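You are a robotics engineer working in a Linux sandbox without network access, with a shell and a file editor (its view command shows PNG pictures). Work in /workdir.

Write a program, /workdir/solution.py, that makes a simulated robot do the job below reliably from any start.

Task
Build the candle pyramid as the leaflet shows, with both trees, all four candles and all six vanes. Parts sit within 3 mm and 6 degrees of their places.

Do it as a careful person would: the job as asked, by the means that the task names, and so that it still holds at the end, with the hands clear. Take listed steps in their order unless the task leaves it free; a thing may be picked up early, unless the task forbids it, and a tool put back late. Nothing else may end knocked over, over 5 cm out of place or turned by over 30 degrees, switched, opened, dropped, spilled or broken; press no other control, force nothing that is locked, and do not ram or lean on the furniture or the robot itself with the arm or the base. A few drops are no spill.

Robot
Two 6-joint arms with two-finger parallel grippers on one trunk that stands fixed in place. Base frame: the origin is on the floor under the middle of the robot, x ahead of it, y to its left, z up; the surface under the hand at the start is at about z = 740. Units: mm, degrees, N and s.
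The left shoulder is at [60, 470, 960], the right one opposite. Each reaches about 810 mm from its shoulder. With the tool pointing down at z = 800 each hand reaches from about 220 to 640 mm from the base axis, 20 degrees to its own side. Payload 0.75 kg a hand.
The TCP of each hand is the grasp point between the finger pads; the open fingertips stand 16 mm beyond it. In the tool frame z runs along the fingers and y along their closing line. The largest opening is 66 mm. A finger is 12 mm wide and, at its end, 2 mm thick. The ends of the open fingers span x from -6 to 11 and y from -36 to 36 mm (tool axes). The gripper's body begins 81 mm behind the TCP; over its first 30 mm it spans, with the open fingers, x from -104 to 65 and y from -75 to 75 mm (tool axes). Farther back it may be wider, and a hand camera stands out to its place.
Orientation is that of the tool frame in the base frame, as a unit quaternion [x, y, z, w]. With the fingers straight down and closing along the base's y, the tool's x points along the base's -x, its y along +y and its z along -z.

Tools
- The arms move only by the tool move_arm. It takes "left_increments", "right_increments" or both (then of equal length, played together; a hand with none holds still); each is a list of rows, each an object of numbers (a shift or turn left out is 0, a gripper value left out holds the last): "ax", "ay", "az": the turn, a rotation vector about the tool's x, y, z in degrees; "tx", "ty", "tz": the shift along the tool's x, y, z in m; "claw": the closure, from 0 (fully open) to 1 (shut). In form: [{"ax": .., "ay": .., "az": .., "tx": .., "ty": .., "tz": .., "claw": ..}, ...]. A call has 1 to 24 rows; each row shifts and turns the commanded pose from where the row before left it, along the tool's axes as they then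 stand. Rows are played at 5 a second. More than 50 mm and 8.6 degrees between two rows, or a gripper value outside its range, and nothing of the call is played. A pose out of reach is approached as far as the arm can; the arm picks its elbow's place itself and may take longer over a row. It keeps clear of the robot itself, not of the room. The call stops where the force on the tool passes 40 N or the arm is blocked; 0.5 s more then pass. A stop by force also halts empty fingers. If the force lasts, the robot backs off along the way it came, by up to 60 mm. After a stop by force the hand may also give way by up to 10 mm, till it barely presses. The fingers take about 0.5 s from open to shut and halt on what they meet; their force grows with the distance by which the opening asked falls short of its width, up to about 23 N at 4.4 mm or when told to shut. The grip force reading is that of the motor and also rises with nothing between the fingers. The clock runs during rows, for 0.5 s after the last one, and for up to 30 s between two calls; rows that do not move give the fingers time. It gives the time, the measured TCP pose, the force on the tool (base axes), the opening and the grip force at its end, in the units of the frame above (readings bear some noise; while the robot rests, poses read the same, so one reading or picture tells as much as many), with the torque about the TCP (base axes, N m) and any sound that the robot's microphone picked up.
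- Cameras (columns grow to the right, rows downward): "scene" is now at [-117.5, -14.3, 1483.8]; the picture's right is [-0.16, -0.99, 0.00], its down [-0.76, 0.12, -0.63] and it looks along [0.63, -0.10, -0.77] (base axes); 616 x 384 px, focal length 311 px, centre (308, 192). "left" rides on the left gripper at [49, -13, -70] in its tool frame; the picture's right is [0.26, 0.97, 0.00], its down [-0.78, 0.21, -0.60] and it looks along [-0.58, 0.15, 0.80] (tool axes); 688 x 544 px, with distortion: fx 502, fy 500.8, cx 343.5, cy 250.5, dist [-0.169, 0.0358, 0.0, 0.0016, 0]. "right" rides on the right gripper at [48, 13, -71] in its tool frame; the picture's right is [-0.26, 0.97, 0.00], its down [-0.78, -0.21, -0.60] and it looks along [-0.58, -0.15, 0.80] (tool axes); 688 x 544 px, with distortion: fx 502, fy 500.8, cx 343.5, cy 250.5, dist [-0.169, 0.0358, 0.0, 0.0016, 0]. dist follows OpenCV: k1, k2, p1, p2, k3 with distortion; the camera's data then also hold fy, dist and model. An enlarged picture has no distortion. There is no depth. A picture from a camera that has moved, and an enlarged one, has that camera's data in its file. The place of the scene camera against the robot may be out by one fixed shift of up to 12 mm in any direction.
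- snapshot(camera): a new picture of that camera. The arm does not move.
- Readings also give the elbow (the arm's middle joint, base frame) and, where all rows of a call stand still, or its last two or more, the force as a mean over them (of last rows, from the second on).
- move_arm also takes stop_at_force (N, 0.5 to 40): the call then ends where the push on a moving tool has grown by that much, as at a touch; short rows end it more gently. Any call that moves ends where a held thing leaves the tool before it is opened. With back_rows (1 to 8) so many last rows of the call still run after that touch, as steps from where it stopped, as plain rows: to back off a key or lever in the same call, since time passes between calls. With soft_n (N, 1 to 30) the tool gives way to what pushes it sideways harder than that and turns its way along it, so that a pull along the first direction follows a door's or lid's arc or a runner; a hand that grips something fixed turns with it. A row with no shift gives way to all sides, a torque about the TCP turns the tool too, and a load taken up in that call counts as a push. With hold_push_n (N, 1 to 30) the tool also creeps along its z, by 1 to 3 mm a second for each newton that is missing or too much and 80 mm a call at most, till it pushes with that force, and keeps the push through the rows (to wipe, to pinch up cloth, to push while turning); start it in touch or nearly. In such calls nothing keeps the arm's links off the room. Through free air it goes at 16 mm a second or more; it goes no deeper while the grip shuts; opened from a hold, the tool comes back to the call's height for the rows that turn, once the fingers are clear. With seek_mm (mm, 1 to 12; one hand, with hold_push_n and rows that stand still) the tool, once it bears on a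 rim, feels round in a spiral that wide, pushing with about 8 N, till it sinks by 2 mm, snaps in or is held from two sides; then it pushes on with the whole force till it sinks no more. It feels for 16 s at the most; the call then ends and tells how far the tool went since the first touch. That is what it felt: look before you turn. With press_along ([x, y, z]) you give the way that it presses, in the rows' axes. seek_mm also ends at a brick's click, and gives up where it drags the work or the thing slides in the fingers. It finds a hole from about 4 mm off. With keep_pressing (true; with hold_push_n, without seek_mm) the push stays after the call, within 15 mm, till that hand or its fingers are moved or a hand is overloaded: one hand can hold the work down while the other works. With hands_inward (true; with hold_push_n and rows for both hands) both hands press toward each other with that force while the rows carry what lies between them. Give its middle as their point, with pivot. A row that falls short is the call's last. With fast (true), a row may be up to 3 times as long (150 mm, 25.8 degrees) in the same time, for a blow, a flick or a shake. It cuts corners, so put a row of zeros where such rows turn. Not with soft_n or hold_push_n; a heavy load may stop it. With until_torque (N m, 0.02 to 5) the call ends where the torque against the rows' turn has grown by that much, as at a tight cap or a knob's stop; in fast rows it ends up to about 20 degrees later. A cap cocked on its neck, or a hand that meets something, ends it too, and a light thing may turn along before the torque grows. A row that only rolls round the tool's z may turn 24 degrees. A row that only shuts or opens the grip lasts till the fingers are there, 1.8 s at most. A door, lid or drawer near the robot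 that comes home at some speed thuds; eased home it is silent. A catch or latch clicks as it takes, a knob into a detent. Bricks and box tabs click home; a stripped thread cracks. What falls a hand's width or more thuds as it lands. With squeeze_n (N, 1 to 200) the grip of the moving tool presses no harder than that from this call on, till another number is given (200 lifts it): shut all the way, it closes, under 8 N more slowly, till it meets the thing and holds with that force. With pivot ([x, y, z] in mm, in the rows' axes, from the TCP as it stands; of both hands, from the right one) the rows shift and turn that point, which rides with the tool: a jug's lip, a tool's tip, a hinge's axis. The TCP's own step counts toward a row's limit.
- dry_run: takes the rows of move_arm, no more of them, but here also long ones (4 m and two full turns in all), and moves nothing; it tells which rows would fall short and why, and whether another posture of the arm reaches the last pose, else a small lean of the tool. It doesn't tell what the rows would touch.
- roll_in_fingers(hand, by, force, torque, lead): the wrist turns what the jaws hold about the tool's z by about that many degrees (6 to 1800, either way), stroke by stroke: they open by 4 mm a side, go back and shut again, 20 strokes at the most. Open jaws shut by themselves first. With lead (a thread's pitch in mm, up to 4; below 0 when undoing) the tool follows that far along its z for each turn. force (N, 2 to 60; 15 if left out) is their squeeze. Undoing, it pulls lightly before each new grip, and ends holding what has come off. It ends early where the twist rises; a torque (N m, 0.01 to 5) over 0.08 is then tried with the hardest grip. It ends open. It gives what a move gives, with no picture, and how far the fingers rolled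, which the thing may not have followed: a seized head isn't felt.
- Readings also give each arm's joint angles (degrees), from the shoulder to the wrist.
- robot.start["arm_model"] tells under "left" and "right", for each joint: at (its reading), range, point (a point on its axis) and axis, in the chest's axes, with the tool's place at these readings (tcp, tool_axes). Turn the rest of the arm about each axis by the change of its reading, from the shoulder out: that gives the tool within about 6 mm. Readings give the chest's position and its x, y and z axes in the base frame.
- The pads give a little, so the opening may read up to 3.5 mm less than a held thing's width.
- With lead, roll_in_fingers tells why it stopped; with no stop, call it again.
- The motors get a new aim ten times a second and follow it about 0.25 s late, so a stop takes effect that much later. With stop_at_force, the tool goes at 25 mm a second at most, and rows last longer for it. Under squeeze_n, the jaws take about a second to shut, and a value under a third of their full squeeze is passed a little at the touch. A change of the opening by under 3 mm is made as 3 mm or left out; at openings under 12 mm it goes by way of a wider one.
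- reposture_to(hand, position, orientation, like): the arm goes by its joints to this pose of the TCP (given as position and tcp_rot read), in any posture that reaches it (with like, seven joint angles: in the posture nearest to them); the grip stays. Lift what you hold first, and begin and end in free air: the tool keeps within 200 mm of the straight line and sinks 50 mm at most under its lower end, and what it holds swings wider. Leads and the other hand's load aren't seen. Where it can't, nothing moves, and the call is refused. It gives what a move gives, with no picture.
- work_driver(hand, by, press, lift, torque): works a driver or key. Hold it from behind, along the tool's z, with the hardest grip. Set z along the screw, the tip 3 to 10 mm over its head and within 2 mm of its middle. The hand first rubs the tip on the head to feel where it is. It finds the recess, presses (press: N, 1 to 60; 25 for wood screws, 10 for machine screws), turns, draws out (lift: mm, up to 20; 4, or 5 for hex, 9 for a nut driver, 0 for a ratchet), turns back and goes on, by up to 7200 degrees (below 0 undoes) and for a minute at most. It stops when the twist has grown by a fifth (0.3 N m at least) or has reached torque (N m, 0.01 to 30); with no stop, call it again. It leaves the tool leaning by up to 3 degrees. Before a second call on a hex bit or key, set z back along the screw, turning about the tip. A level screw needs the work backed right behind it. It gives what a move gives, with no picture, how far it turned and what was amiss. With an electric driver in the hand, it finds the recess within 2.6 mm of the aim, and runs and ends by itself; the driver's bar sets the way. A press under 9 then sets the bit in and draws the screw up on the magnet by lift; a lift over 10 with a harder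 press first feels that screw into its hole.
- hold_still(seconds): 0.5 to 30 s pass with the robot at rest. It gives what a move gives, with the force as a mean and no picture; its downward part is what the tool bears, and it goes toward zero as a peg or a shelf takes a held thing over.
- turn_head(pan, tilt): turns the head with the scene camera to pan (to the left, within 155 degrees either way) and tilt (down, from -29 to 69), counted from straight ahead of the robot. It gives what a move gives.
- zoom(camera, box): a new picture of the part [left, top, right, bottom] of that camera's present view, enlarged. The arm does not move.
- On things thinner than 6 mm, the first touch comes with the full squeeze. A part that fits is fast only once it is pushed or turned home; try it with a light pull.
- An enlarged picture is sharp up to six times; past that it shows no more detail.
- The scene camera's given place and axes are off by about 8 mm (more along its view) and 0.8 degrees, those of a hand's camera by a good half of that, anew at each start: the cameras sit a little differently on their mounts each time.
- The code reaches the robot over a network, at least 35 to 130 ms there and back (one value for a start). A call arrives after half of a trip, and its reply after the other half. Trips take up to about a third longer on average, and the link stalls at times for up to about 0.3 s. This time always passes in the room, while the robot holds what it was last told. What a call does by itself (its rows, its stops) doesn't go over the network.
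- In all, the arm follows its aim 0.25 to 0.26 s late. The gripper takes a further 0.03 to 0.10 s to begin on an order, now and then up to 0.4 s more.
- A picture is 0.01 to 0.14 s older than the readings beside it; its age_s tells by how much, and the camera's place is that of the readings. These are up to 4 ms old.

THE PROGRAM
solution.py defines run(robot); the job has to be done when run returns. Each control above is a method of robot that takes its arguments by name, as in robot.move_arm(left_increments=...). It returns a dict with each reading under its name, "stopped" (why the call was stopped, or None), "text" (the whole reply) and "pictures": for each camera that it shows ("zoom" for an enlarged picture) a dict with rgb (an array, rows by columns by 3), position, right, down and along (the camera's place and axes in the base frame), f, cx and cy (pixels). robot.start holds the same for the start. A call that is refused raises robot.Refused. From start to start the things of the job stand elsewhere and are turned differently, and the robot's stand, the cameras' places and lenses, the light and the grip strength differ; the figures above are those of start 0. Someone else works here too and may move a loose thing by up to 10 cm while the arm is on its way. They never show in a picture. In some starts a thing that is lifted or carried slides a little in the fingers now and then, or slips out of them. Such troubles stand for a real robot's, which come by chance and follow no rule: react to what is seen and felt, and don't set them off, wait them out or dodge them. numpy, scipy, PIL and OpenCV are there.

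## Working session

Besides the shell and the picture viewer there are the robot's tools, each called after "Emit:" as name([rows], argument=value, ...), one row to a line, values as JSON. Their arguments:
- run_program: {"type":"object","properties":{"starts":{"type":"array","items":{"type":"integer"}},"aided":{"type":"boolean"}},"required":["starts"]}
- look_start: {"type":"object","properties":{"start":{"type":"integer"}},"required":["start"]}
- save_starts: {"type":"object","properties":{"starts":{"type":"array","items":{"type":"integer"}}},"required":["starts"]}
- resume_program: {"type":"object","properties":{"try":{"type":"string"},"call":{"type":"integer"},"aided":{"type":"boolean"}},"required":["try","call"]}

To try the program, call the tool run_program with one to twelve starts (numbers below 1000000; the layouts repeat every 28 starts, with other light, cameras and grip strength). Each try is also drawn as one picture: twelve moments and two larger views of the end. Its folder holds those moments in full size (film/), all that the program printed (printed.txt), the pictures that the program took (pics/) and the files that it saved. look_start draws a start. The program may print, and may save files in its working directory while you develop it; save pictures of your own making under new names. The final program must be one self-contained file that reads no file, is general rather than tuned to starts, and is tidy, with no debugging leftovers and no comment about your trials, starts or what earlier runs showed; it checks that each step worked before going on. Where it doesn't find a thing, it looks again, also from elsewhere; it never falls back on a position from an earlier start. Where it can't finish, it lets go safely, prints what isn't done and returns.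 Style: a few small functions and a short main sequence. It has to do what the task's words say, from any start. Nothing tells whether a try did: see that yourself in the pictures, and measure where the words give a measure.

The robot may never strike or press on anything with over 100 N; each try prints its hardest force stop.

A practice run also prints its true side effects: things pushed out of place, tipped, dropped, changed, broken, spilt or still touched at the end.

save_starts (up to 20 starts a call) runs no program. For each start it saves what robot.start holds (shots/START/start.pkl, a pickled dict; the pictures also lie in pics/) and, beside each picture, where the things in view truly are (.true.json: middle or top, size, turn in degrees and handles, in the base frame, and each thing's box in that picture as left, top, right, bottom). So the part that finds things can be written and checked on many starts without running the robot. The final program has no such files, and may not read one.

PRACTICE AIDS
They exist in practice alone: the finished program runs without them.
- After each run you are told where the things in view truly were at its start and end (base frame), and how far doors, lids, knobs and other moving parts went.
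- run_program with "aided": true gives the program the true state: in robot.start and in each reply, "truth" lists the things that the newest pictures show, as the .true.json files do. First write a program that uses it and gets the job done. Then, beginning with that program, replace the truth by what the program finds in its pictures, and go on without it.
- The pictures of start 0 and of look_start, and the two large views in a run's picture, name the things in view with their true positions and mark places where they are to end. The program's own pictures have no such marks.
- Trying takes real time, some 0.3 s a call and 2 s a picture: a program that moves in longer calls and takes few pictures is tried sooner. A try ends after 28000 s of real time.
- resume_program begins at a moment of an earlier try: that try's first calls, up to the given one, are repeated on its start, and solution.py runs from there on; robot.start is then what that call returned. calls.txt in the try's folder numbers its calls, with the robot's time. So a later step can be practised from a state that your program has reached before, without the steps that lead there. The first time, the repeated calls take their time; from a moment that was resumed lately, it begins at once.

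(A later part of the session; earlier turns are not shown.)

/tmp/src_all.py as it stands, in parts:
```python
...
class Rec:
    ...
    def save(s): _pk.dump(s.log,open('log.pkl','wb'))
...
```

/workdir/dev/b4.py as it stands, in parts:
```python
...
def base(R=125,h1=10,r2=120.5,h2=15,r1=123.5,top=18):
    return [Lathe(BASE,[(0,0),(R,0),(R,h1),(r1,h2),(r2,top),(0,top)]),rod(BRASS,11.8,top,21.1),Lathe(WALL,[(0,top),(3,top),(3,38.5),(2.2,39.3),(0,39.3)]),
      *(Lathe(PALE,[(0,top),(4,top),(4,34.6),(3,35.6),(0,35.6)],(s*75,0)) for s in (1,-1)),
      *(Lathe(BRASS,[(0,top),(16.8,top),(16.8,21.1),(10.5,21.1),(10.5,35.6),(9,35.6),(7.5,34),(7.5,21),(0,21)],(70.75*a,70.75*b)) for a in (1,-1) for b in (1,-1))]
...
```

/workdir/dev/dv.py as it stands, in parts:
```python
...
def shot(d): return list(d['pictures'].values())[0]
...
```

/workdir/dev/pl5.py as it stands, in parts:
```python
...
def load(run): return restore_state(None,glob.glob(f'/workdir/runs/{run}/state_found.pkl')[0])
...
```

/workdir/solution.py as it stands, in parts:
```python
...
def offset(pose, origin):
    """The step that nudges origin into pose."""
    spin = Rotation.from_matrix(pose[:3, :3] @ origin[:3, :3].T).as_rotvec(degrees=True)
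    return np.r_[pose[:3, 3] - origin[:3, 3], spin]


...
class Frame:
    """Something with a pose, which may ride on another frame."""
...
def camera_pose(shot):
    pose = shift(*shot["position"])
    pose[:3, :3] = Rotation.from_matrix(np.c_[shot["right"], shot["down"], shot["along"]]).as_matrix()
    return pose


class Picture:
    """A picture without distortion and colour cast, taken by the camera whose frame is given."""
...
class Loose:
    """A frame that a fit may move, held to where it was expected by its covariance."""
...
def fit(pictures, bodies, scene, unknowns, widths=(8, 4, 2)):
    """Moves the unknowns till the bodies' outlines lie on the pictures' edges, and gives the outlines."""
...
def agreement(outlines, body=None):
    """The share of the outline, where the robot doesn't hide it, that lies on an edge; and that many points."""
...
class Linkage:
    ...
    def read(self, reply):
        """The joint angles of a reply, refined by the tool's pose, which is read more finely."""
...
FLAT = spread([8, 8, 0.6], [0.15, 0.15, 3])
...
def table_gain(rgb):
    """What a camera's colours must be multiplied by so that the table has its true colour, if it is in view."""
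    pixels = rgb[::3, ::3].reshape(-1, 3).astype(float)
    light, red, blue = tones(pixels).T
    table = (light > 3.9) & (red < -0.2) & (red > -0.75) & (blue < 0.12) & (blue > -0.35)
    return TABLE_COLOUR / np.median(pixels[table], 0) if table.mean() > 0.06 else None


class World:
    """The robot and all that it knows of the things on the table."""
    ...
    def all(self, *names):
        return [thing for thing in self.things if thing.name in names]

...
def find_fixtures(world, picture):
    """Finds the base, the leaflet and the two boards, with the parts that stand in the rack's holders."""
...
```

View /workdir/pics/b.png

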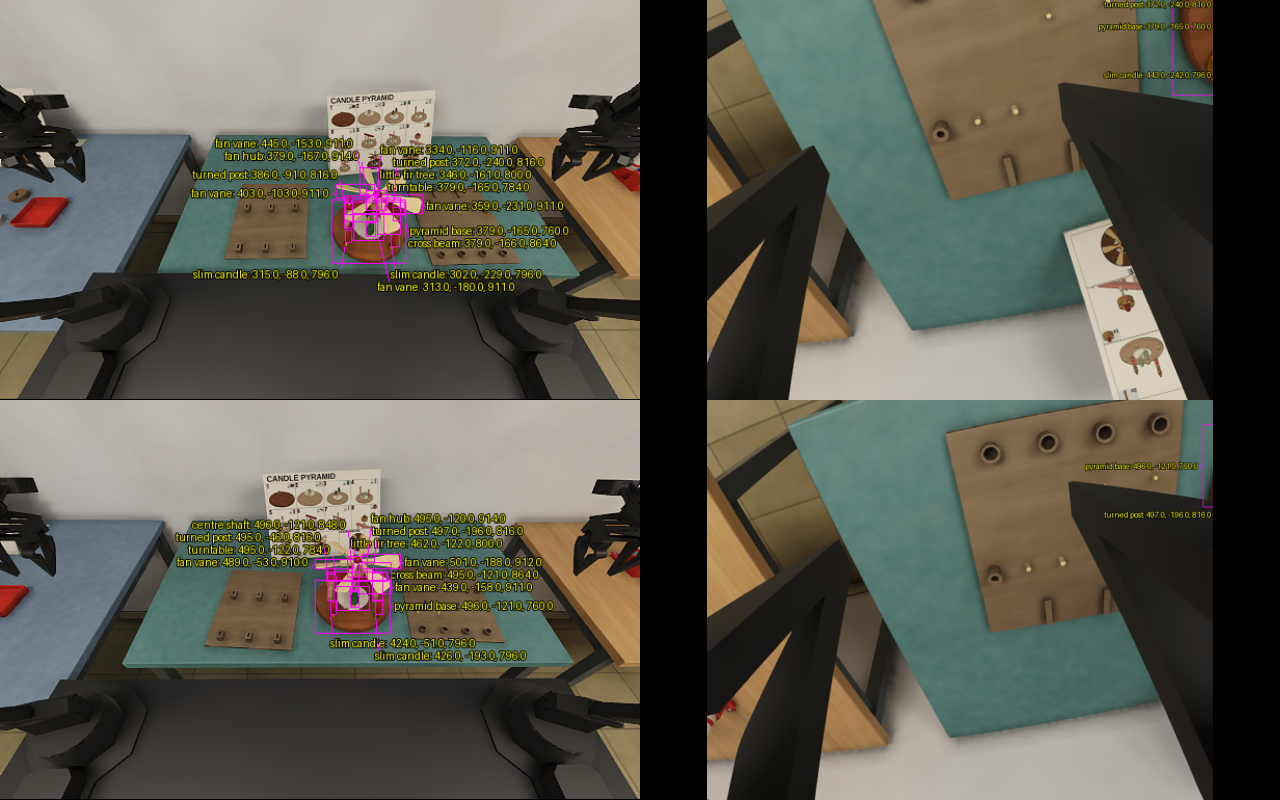

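View /workdir/runs/050_start180/film.png

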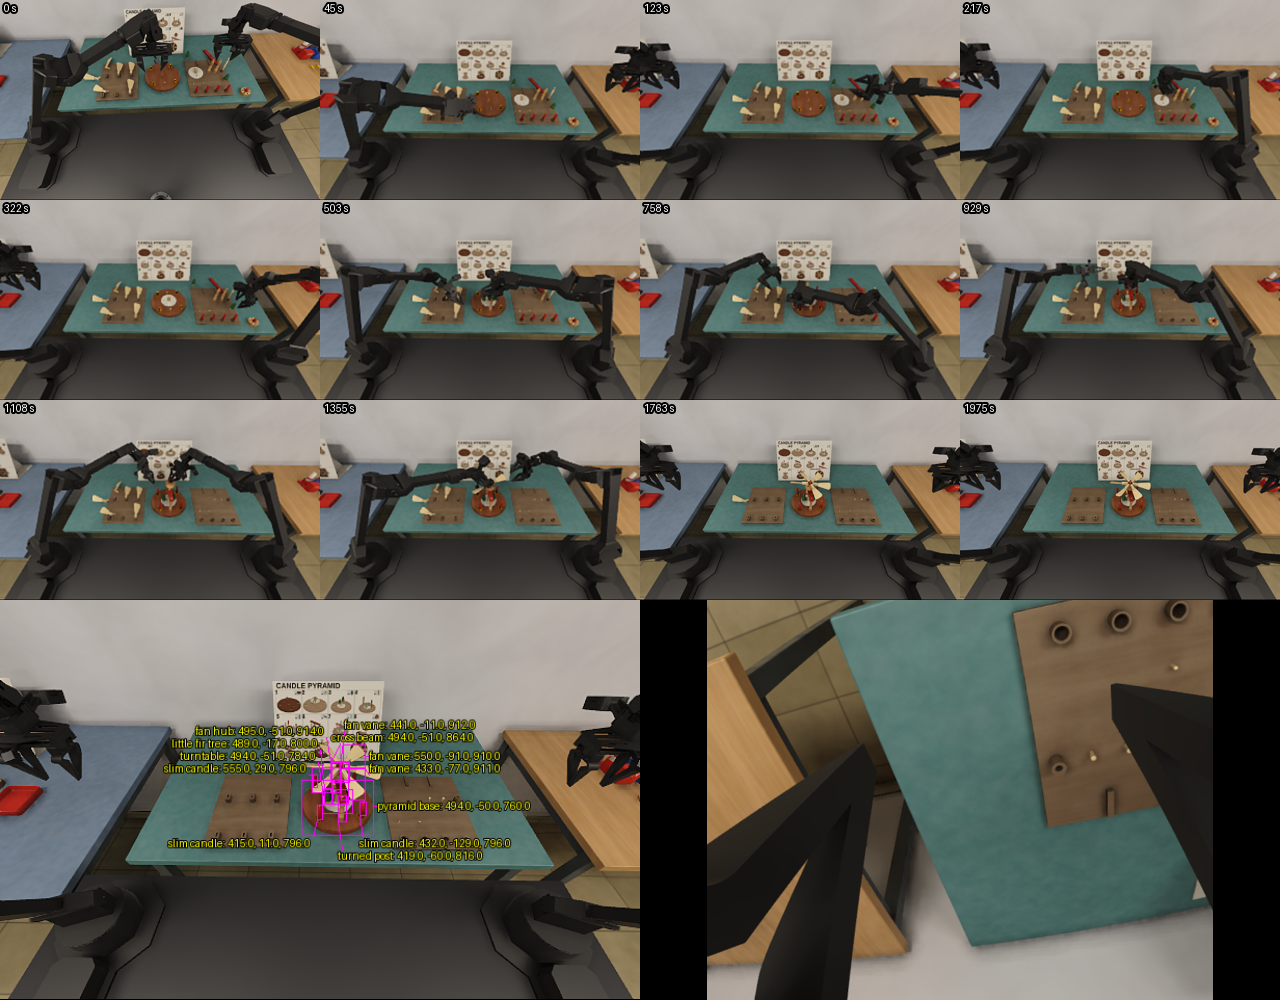

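```bash
cd /workdir/dev; cat > boards.py <<'E'
"boards.py RUN : overlay of the first scene picture's edges (red) on the last film frame, and the boards' shifts"
import sys,glob,json
from PIL import Image
exec(open('/workdir/solution.py').read())
class W:
    add=World.add; all=World.all
tiles=[]
for d in sorted(glob.glob(f'/workdir/runs/{sys.argv[1]}*')):
    fs=sorted(glob.glob(d+'/pics/*_scene.png'),key=lambda f:int(f.split('/')[-1].split('_')[0]))
    fs=[f for f in fs if json.load(open(f[:-3]+'json'))['along']==json.load(open(fs[-1][:-3]+'json'))['along']]
    f0=fs[1]; shot=json.load(open(f0[:-3]+'json')); P=[]
    for f in (f0,sorted(glob.glob(d+'/film/*.png'))[-1]):
        im=np.array(Image.open(f).convert('RGB').resize((616*3,384*3),Image.BICUBIC))
        s=dict(shot,rgb=im,f=shot['f']*3,cx=shot['cx']*3,cy=shot['cy']*3)
        P.append((Picture(s,Frame(camera_pose(s)),table_gain(im),[]),im))
    w=W(); w.things=[]; find_fixtures(w,P[1][0]); w.things=w.all('rack','tray','base'); out=[]
    for n in ('rack','tray'):
        b=w.all(n)[0]; end=b.pose; c=b.centre
        sh=agreement(fit([P[0][0]],[b],w.things,[Loose(b,FLAT*4)],(30,20,14,8,4,2)))[0]
        out.append(f"{n} {np.linalg.norm((b.centre-c)[:2]):.0f}mm/{offset(end,b.pose)[5]:.0f}deg (share {sh:.2f})")
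    print(d[-3:],*out,flush=True)
    if d[-3:] in sys.argv[2:]: tiles.append(np.hstack([p[1][130:730,560:1300] for p in P]))
if tiles: Image.fromarray(np.vstack(tiles)).resize((1110,450*len(tiles))).save('/workdir/pics/b.png')
E
timeout 550 python boards.py 050 169 2>&1 | tail -14
cd ..; python - <<'E'
import glob
from PIL import Image
M=Image.new('RGB',(1110,900)); M.paste(Image.open('pics/b.png'),(0,0))
for k,(s,c) in enumerate(((164,(372,212)),(168,(354,180)))):
    i=Image.open(sorted(glob.glob(f'runs/050_start{s}/film/*.png'))[-1]); M.paste(i.crop((c[0]-74,c[1]-60,c[0]+74,c[1]+60)).resize((555,450),Image.BICUBIC),(555*k,450))
M.save('pics/b.png')
import re
L=[l.split() for l in open('runs/050_start180/calls.txt')]
s=''.join({'move_arm':'m','zoom':'z','snapshot':'s','turn_head':'h'}[l[3]] for l in L)
print([(m.start()+1,L[m.start()][1],s[max(0,m.start()-12):m.start()]) for m in re.finditer('z{8}s',s)])
E
```

```text
164 rack 1mm/0deg (share 0.64) tray 4mm/0deg (share 0.59)
165 rack 2mm/0deg (share 0.52) tray 2mm/-1deg (share 0.56)
166 rack 1mm/-0deg (share 0.62) tray 10mm/-0deg (share 0.44)
167 rack 3mm/0deg (share 0.64) tray 1mm/-0deg (share 0.59)
168 rack 2mm/0deg (share 0.61) tray 3mm/-0deg (share 0.50)
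169 rack 3mm/-0deg (share 0.61) tray 1mm/0deg (share 0.59)
Traceback (most recent call last):
  File "/workdir/dev/boards.py", line 16, in <module>
    w=W(); w.things=[]; find_fixtures(w,P[1][0]); w.things=w.all('rack','tray','base'); out=[]
                        ~~~~~~~~~~~~~^^^^^^^^^^^
  File "<string>", line 1386, in find_fixtures
Trouble: the boards are not in sight
[(7, '9.9', 'hsssmm'), (65, '169.0', 'smmsmmsmsmsm'), (90, '221.3', 'mmsmmmmmmmmm'), (148, '300.6', 'mszsmmmszsmm'), (249, '449.5', 'mszsmmmszsmm'), (347, '577.6', 'szsmmmszsmmm'), (534, '881.4', 'zsmmmszsmmmm'), (591, '957.4', 'szsmmmszsmmm'), (661, '1051.5', 'mszsmmmszsmm'), (720, '1138.2', 'mszsmmmszsmm'), (956, '1545.0', 'mmszsmmmmmmm'), (1059, '1762.5', 'zsmmmmmmmmmm')]
```

View /workdir/pics/b.png

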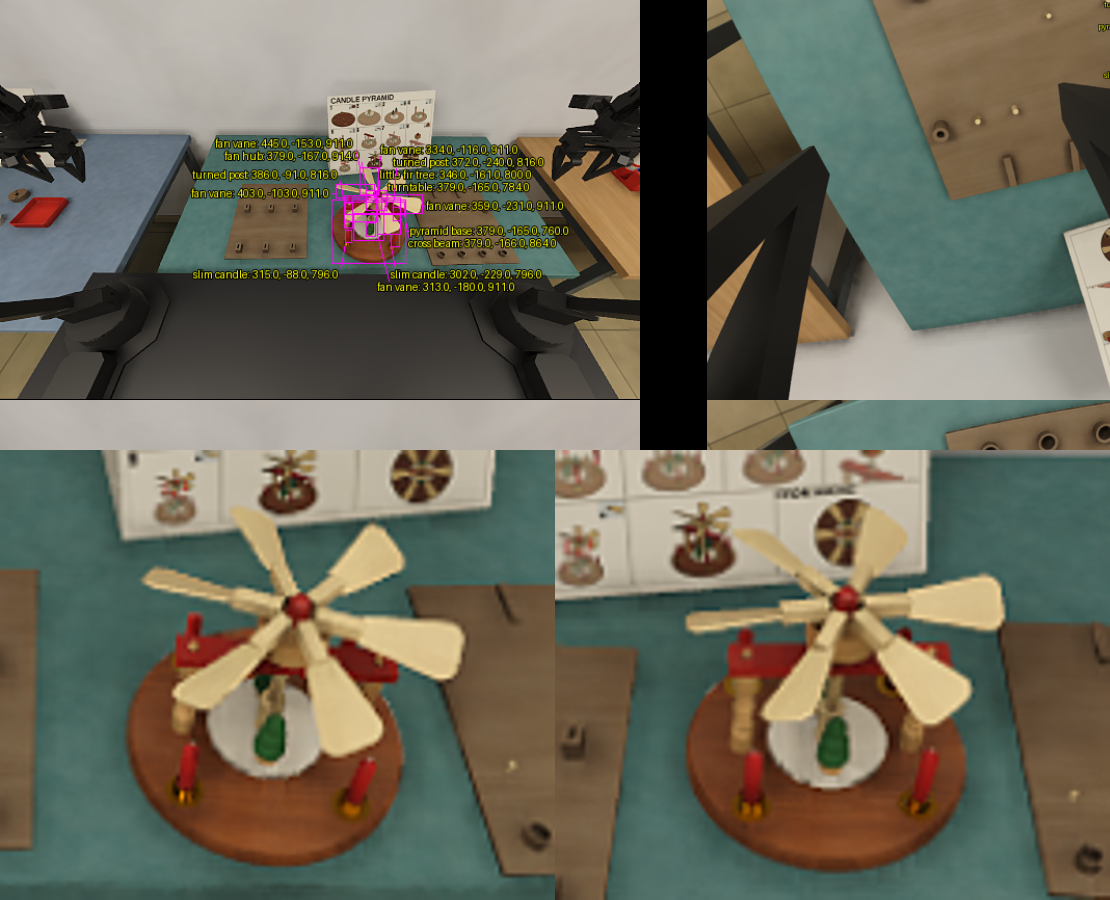

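```bash
cd /workdir/dev; sed -i 's/find_fixtures(w,P\[1\]\[0\])/find_fixtures(w,P[0][0])/; s/fit(\[P\[0\]\[0\]\]/fit([P[1][0]]/' boards.py; timeout 570 python boards.py 050 169 2>&1 | tail -14
cd ..; python - <<'E'
import glob
from PIL import Image,ImageDraw
M=Image.new('RGB',(1110,800)); M.paste(Image.open('pics/b.png').crop((0,0,1110,450)),(0,0))
fs=sorted(glob.glob('runs/050_start180/pics/*_scene.png'),key=lambda f:int(f.split('/')[-1].split('_')[0]))
print([f.split('/')[-1] for f in fs])
for k,f in enumerate(fs[3:5]):
    i=Image.open(f).convert('RGB').crop((250,100,490,250)).resize((555,347),Image.BICUBIC); ImageDraw.Draw(i).text((3,3),f.split('/')[-1],fill=(255,0,0)); M.paste(i,(555*k,452))
M.save('pics/b.png')
E
```

```text
164 rack 2mm/0deg (share 0.80) tray 5mm/-0deg (share 0.69)
165 rack 3mm/0deg (share 0.84) tray 2mm/-0deg (share 0.73)
166 rack 1mm/-0deg (share 0.76) tray 3mm/0deg (share 0.48)
167 rack 3mm/0deg (share 0.74) tray 2mm/-0deg (share 0.79)
168 rack 2mm/0deg (share 0.86) tray 2mm/-0deg (share 0.42)
169 rack 3mm/0deg (share 0.78) tray 1mm/-0deg (share 0.86)
174 rack 2mm/0deg (share 0.79) tray 1mm/-0deg (share 0.73)
180 rack 3mm/1deg (share 0.77) tray 3mm/-0deg (share 0.57)
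186 rack 7mm/-1deg (share 0.86) tray 3mm/-0deg (share 0.84)
187 rack 3mm/1deg (share 0.71) tray 2mm/-0deg (share 0.90)
190 rack 2mm/0deg (share 0.84) tray 1mm/-0deg (share 0.84)
191 rack 18mm/4deg (share 0.83) tray 3mm/1deg (share 0.55)
['000_scene.png', '004_scene.png', '016_scene.png', '095_scene.png', '123_scene.png', '186_scene.png', '293_scene.png', '395_scene.png', '589_scene.png', '647_scene.png', '718_scene.png', '778_scene.png', '1019_scene.png', '1124_scene.png']
```

View /workdir/pics/b.png

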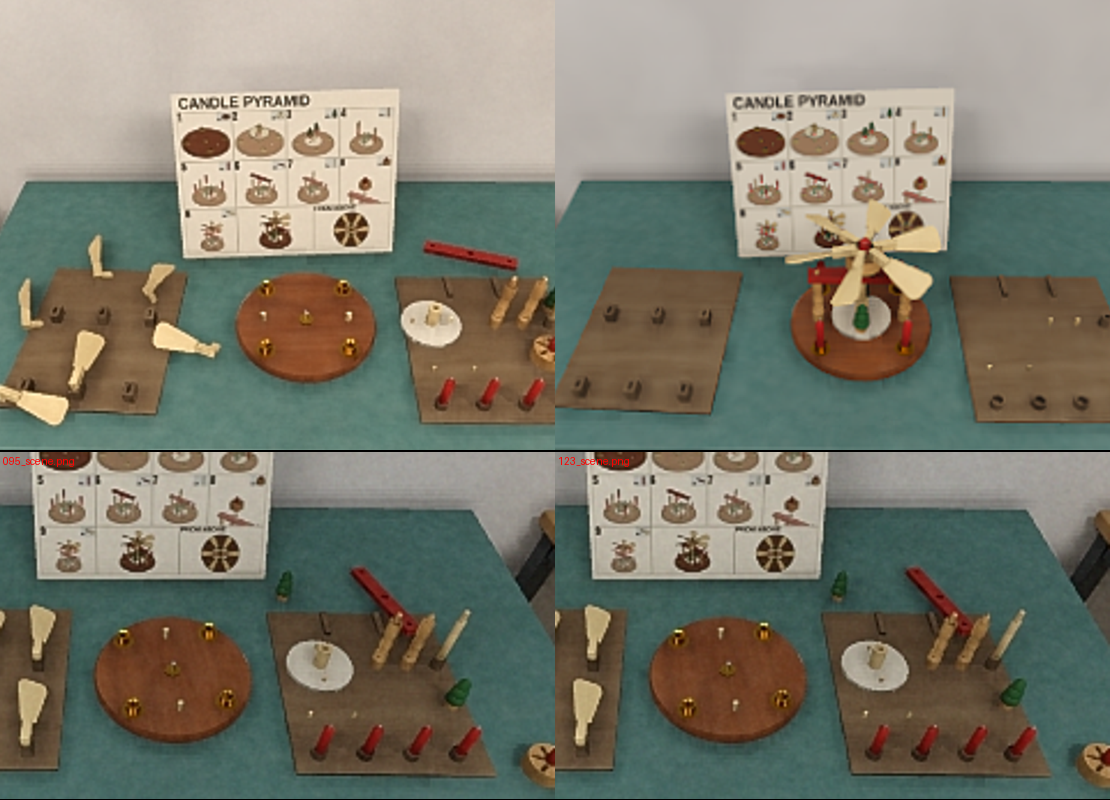

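```bash
cd /workdir; python - <<'E'
import numpy as np
# base(x,y,turn), turntable, candles, trees, posts, beam, hub, vanes (x,y,z,turn) as told after the runs
R={164:((379,-165,-95),(379,-165,-97),[(443,-242),(302,-229),(456,-101),(315,-88)],[(346,-161)],[(386,-91),(372,-240)],(379,-166,-95),(379,-167,71),[(359,-231,911,-107),(334,-116,911,133),(403,-103,911,69),(445,-153,911,12),(313,-180,911,-168)]),
165:((418,0,-90),(419,0,-93),[(348,71),(348,-70),(489,-70),(489,71)],[(453,-2),(385,2)],[(419,-75),(419,75)],(419,0,-90),(419,-1,34),[(364,-40,911,-144),(416,67,911,92),(423,-68,911,-86)]),
166:((492,35,-96),(492,35,84),[(414,-28),(554,-43),(429,113),(570,97)],[(458,38),(526,31)],[(500,109),(483,-40)],(492,35,84),(491,34,32),[(433,-1,911,-149),(551,3,911,-28),(549,68,911,30)]),
167:((434,49,-86),(434,49,93),[(368,-26),(509,-17),(359,115),(500,124)],[(401,47),(469,51)],[(429,124),(439,-26)],(434,48,94),(435,48,-161),[(384,93,911,138),(448,114,912,78),(499,69,911,17)]),
168:((496,-121,-89),(495,-122,90),[(424,-51),(426,-193),(568,-191),(566,-50)],[(462,-122),(530,-121)],[(495,-46),(497,-196)],(495,-121,91),(495,-120,-25),[(489,-53,910,95),(501,-188,912,-86),(439,-158,911,-147)]),
169:((519,-45,91),(519,-45,-92),[(448,25),(450,-117),(591,-115),(589,26)],[(554,-47),(486,-44)],[(520,-120),(518,30)],(520,-45,-89),(521,-45,-17),[(456,-26,912,164),(570,1,910,43),(537,-110,911,-75)]),
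174:((433,-136,87),(433,-136,88),[(358,-203),(508,-70),(366,-62),(499,-211)],[(399,-135),(467,-137)],[(437,-62),(428,-211)],(433,-137,87),(433,-137,12),[(367,-153,911,-167),(498,-122,911,14),(455,-74,912,70)]),
180:((494,-50,-173),(494,-51,8),[(573,-112),(432,-129),(415,11),(555,29)],[(489,-17),(498,-84)],[(419,-60),(568,-41)],(494,-51,-173),(495,-51,-157),[(550,-91,910,-35),(441,-11,912,143),(433,-77,911,-157)]),
186:((519,-100,-90),(519,-100,-93),[(448,-29),(448,-170),(590,-170),(589,-29)],[(553,-102),(485,-98)],[(519,-175),(519,-25)],(519,-100,90),(518,-100,-22),[(528,-167,911,-81),(455,-75,910,159),(581,-124,912,-21)]),
187:((520,-7,2),(520,-7,4),[(451,-80),(593,-76),(447,61),(588,65)],[(517,27),(522,-41)],[(445,-10),(595,-5)],(520,-8,-178),(521,-9,150),[(521,-76,910,-89),(579,25,911,31),(579,-42,910,-30),(463,-44,911,-148)]),
190:((512,-71,176),(513,-71,-2),[(437,-136),(578,-146),(447,5),(588,-5)],[(514,-37),(511,-105)],[(437,-66),(587,-76)],(512,-71,176),(511,-72,-172),[(444,-80,909,-173),(484,-133,910,-114),(536,-9,912,68)]),
191:((539,-66,83),(540,-66,82),[(461,-128),(478,13),(618,-4)],[(506,-62),(573,-71)],[(531,-140),(548,9)],(539,-66,-97),(540,-67,164),[(526,-1,911,102),(557,-132,911,-76),(492,-113,912,-136),(590,-21,910,42)])}
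def ring(c,r,a0,n): a=np.radians(c[2]+a0+np.arange(n)*360/n); return np.c_[c[0]+r*np.cos(a),c[1]+r*np.sin(a)]
def off(ps,S): return max(np.linalg.norm(S-p[:2],axis=1).min() for p in ps)
for s,(b,t,c,tr,p,be,h,v) in R.items():
    vd=max(np.hypot(off([x],ring(h,67.6,0,6)),x[2]-911) for x in v); va=max(abs((x[3]-h[2]+30)%60-30) for x in v)
    print(s,f"turntable {off([t],ring(b,0,0,1)):.1f} candle {off(c,ring(b,100.05,45,4)):.1f} tree {off(tr,ring(t,34,90,2)):.1f} post {off(p,ring(b,75,0,2)):.1f} beam {off([be],ring(b,0,0,1)):.1f} hub {off([h],ring(b,0,0,1)):.1f} vane {vd:.1f} mm {va} deg")
E
cmp solution.py /tmp/final_050.py && echo "solution.py is the tested file"; grep -c "#D\|open(" solution.py
```

```text
164 turntable 0.0 candle 0.5 tree 0.8 post 0.9 beam 1.0 hub 2.0 vane 2.0 mm 2 deg
165 turntable 1.0 candle 1.1 tree 0.2 post 1.0 beam 1.0 hub 1.4 vane 1.8 mm 2 deg
166 turntable 0.0 candle 1.0 tree 0.6 post 1.2 beam 0.0 hub 1.4 vane 1.9 mm 2 deg
167 turntable 0.0 candle 0.6 tree 1.1 post 0.3 beam 1.0 hub 1.4 vane 1.1 mm 2 deg
168 turntable 1.4 candle 1.1 tree 1.4 post 0.3 beam 1.0 hub 1.4 vane 1.2 mm 2 deg
169 turntable 0.0 candle 1.1 tree 1.3 post 0.3 beam 1.0 hub 2.0 vane 1.3 mm 2 deg
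174 turntable 0.0 candle 1.1 tree 0.2 post 1.1 beam 1.0 hub 1.0 vane 2.0 mm 2 deg
180 turntable 1.0 candle 0.6 tree 1.0 post 1.0 beam 1.0 hub 1.4 vane 1.6 mm 2 deg
186 turntable 0.0 candle 0.8 tree 0.2 post 0.0 beam 0.0 hub 1.0 vane 1.7 mm 1 deg
187 turntable 0.0 candle 1.2 tree 0.6 post 0.6 beam 1.0 hub 2.2 vane 1.4 mm 2 deg
190 turntable 1.0 candle 0.8 tree 0.8 post 0.3 beam 0.0 hub 1.4 vane 2.6 mm 2 deg
191 turntable 1.0 candle 0.9 tree 0.8 post 1.2 beam 0.0 hub 1.4 vane 2.4 mm 2 deg
solution.py is the tested file
0
```

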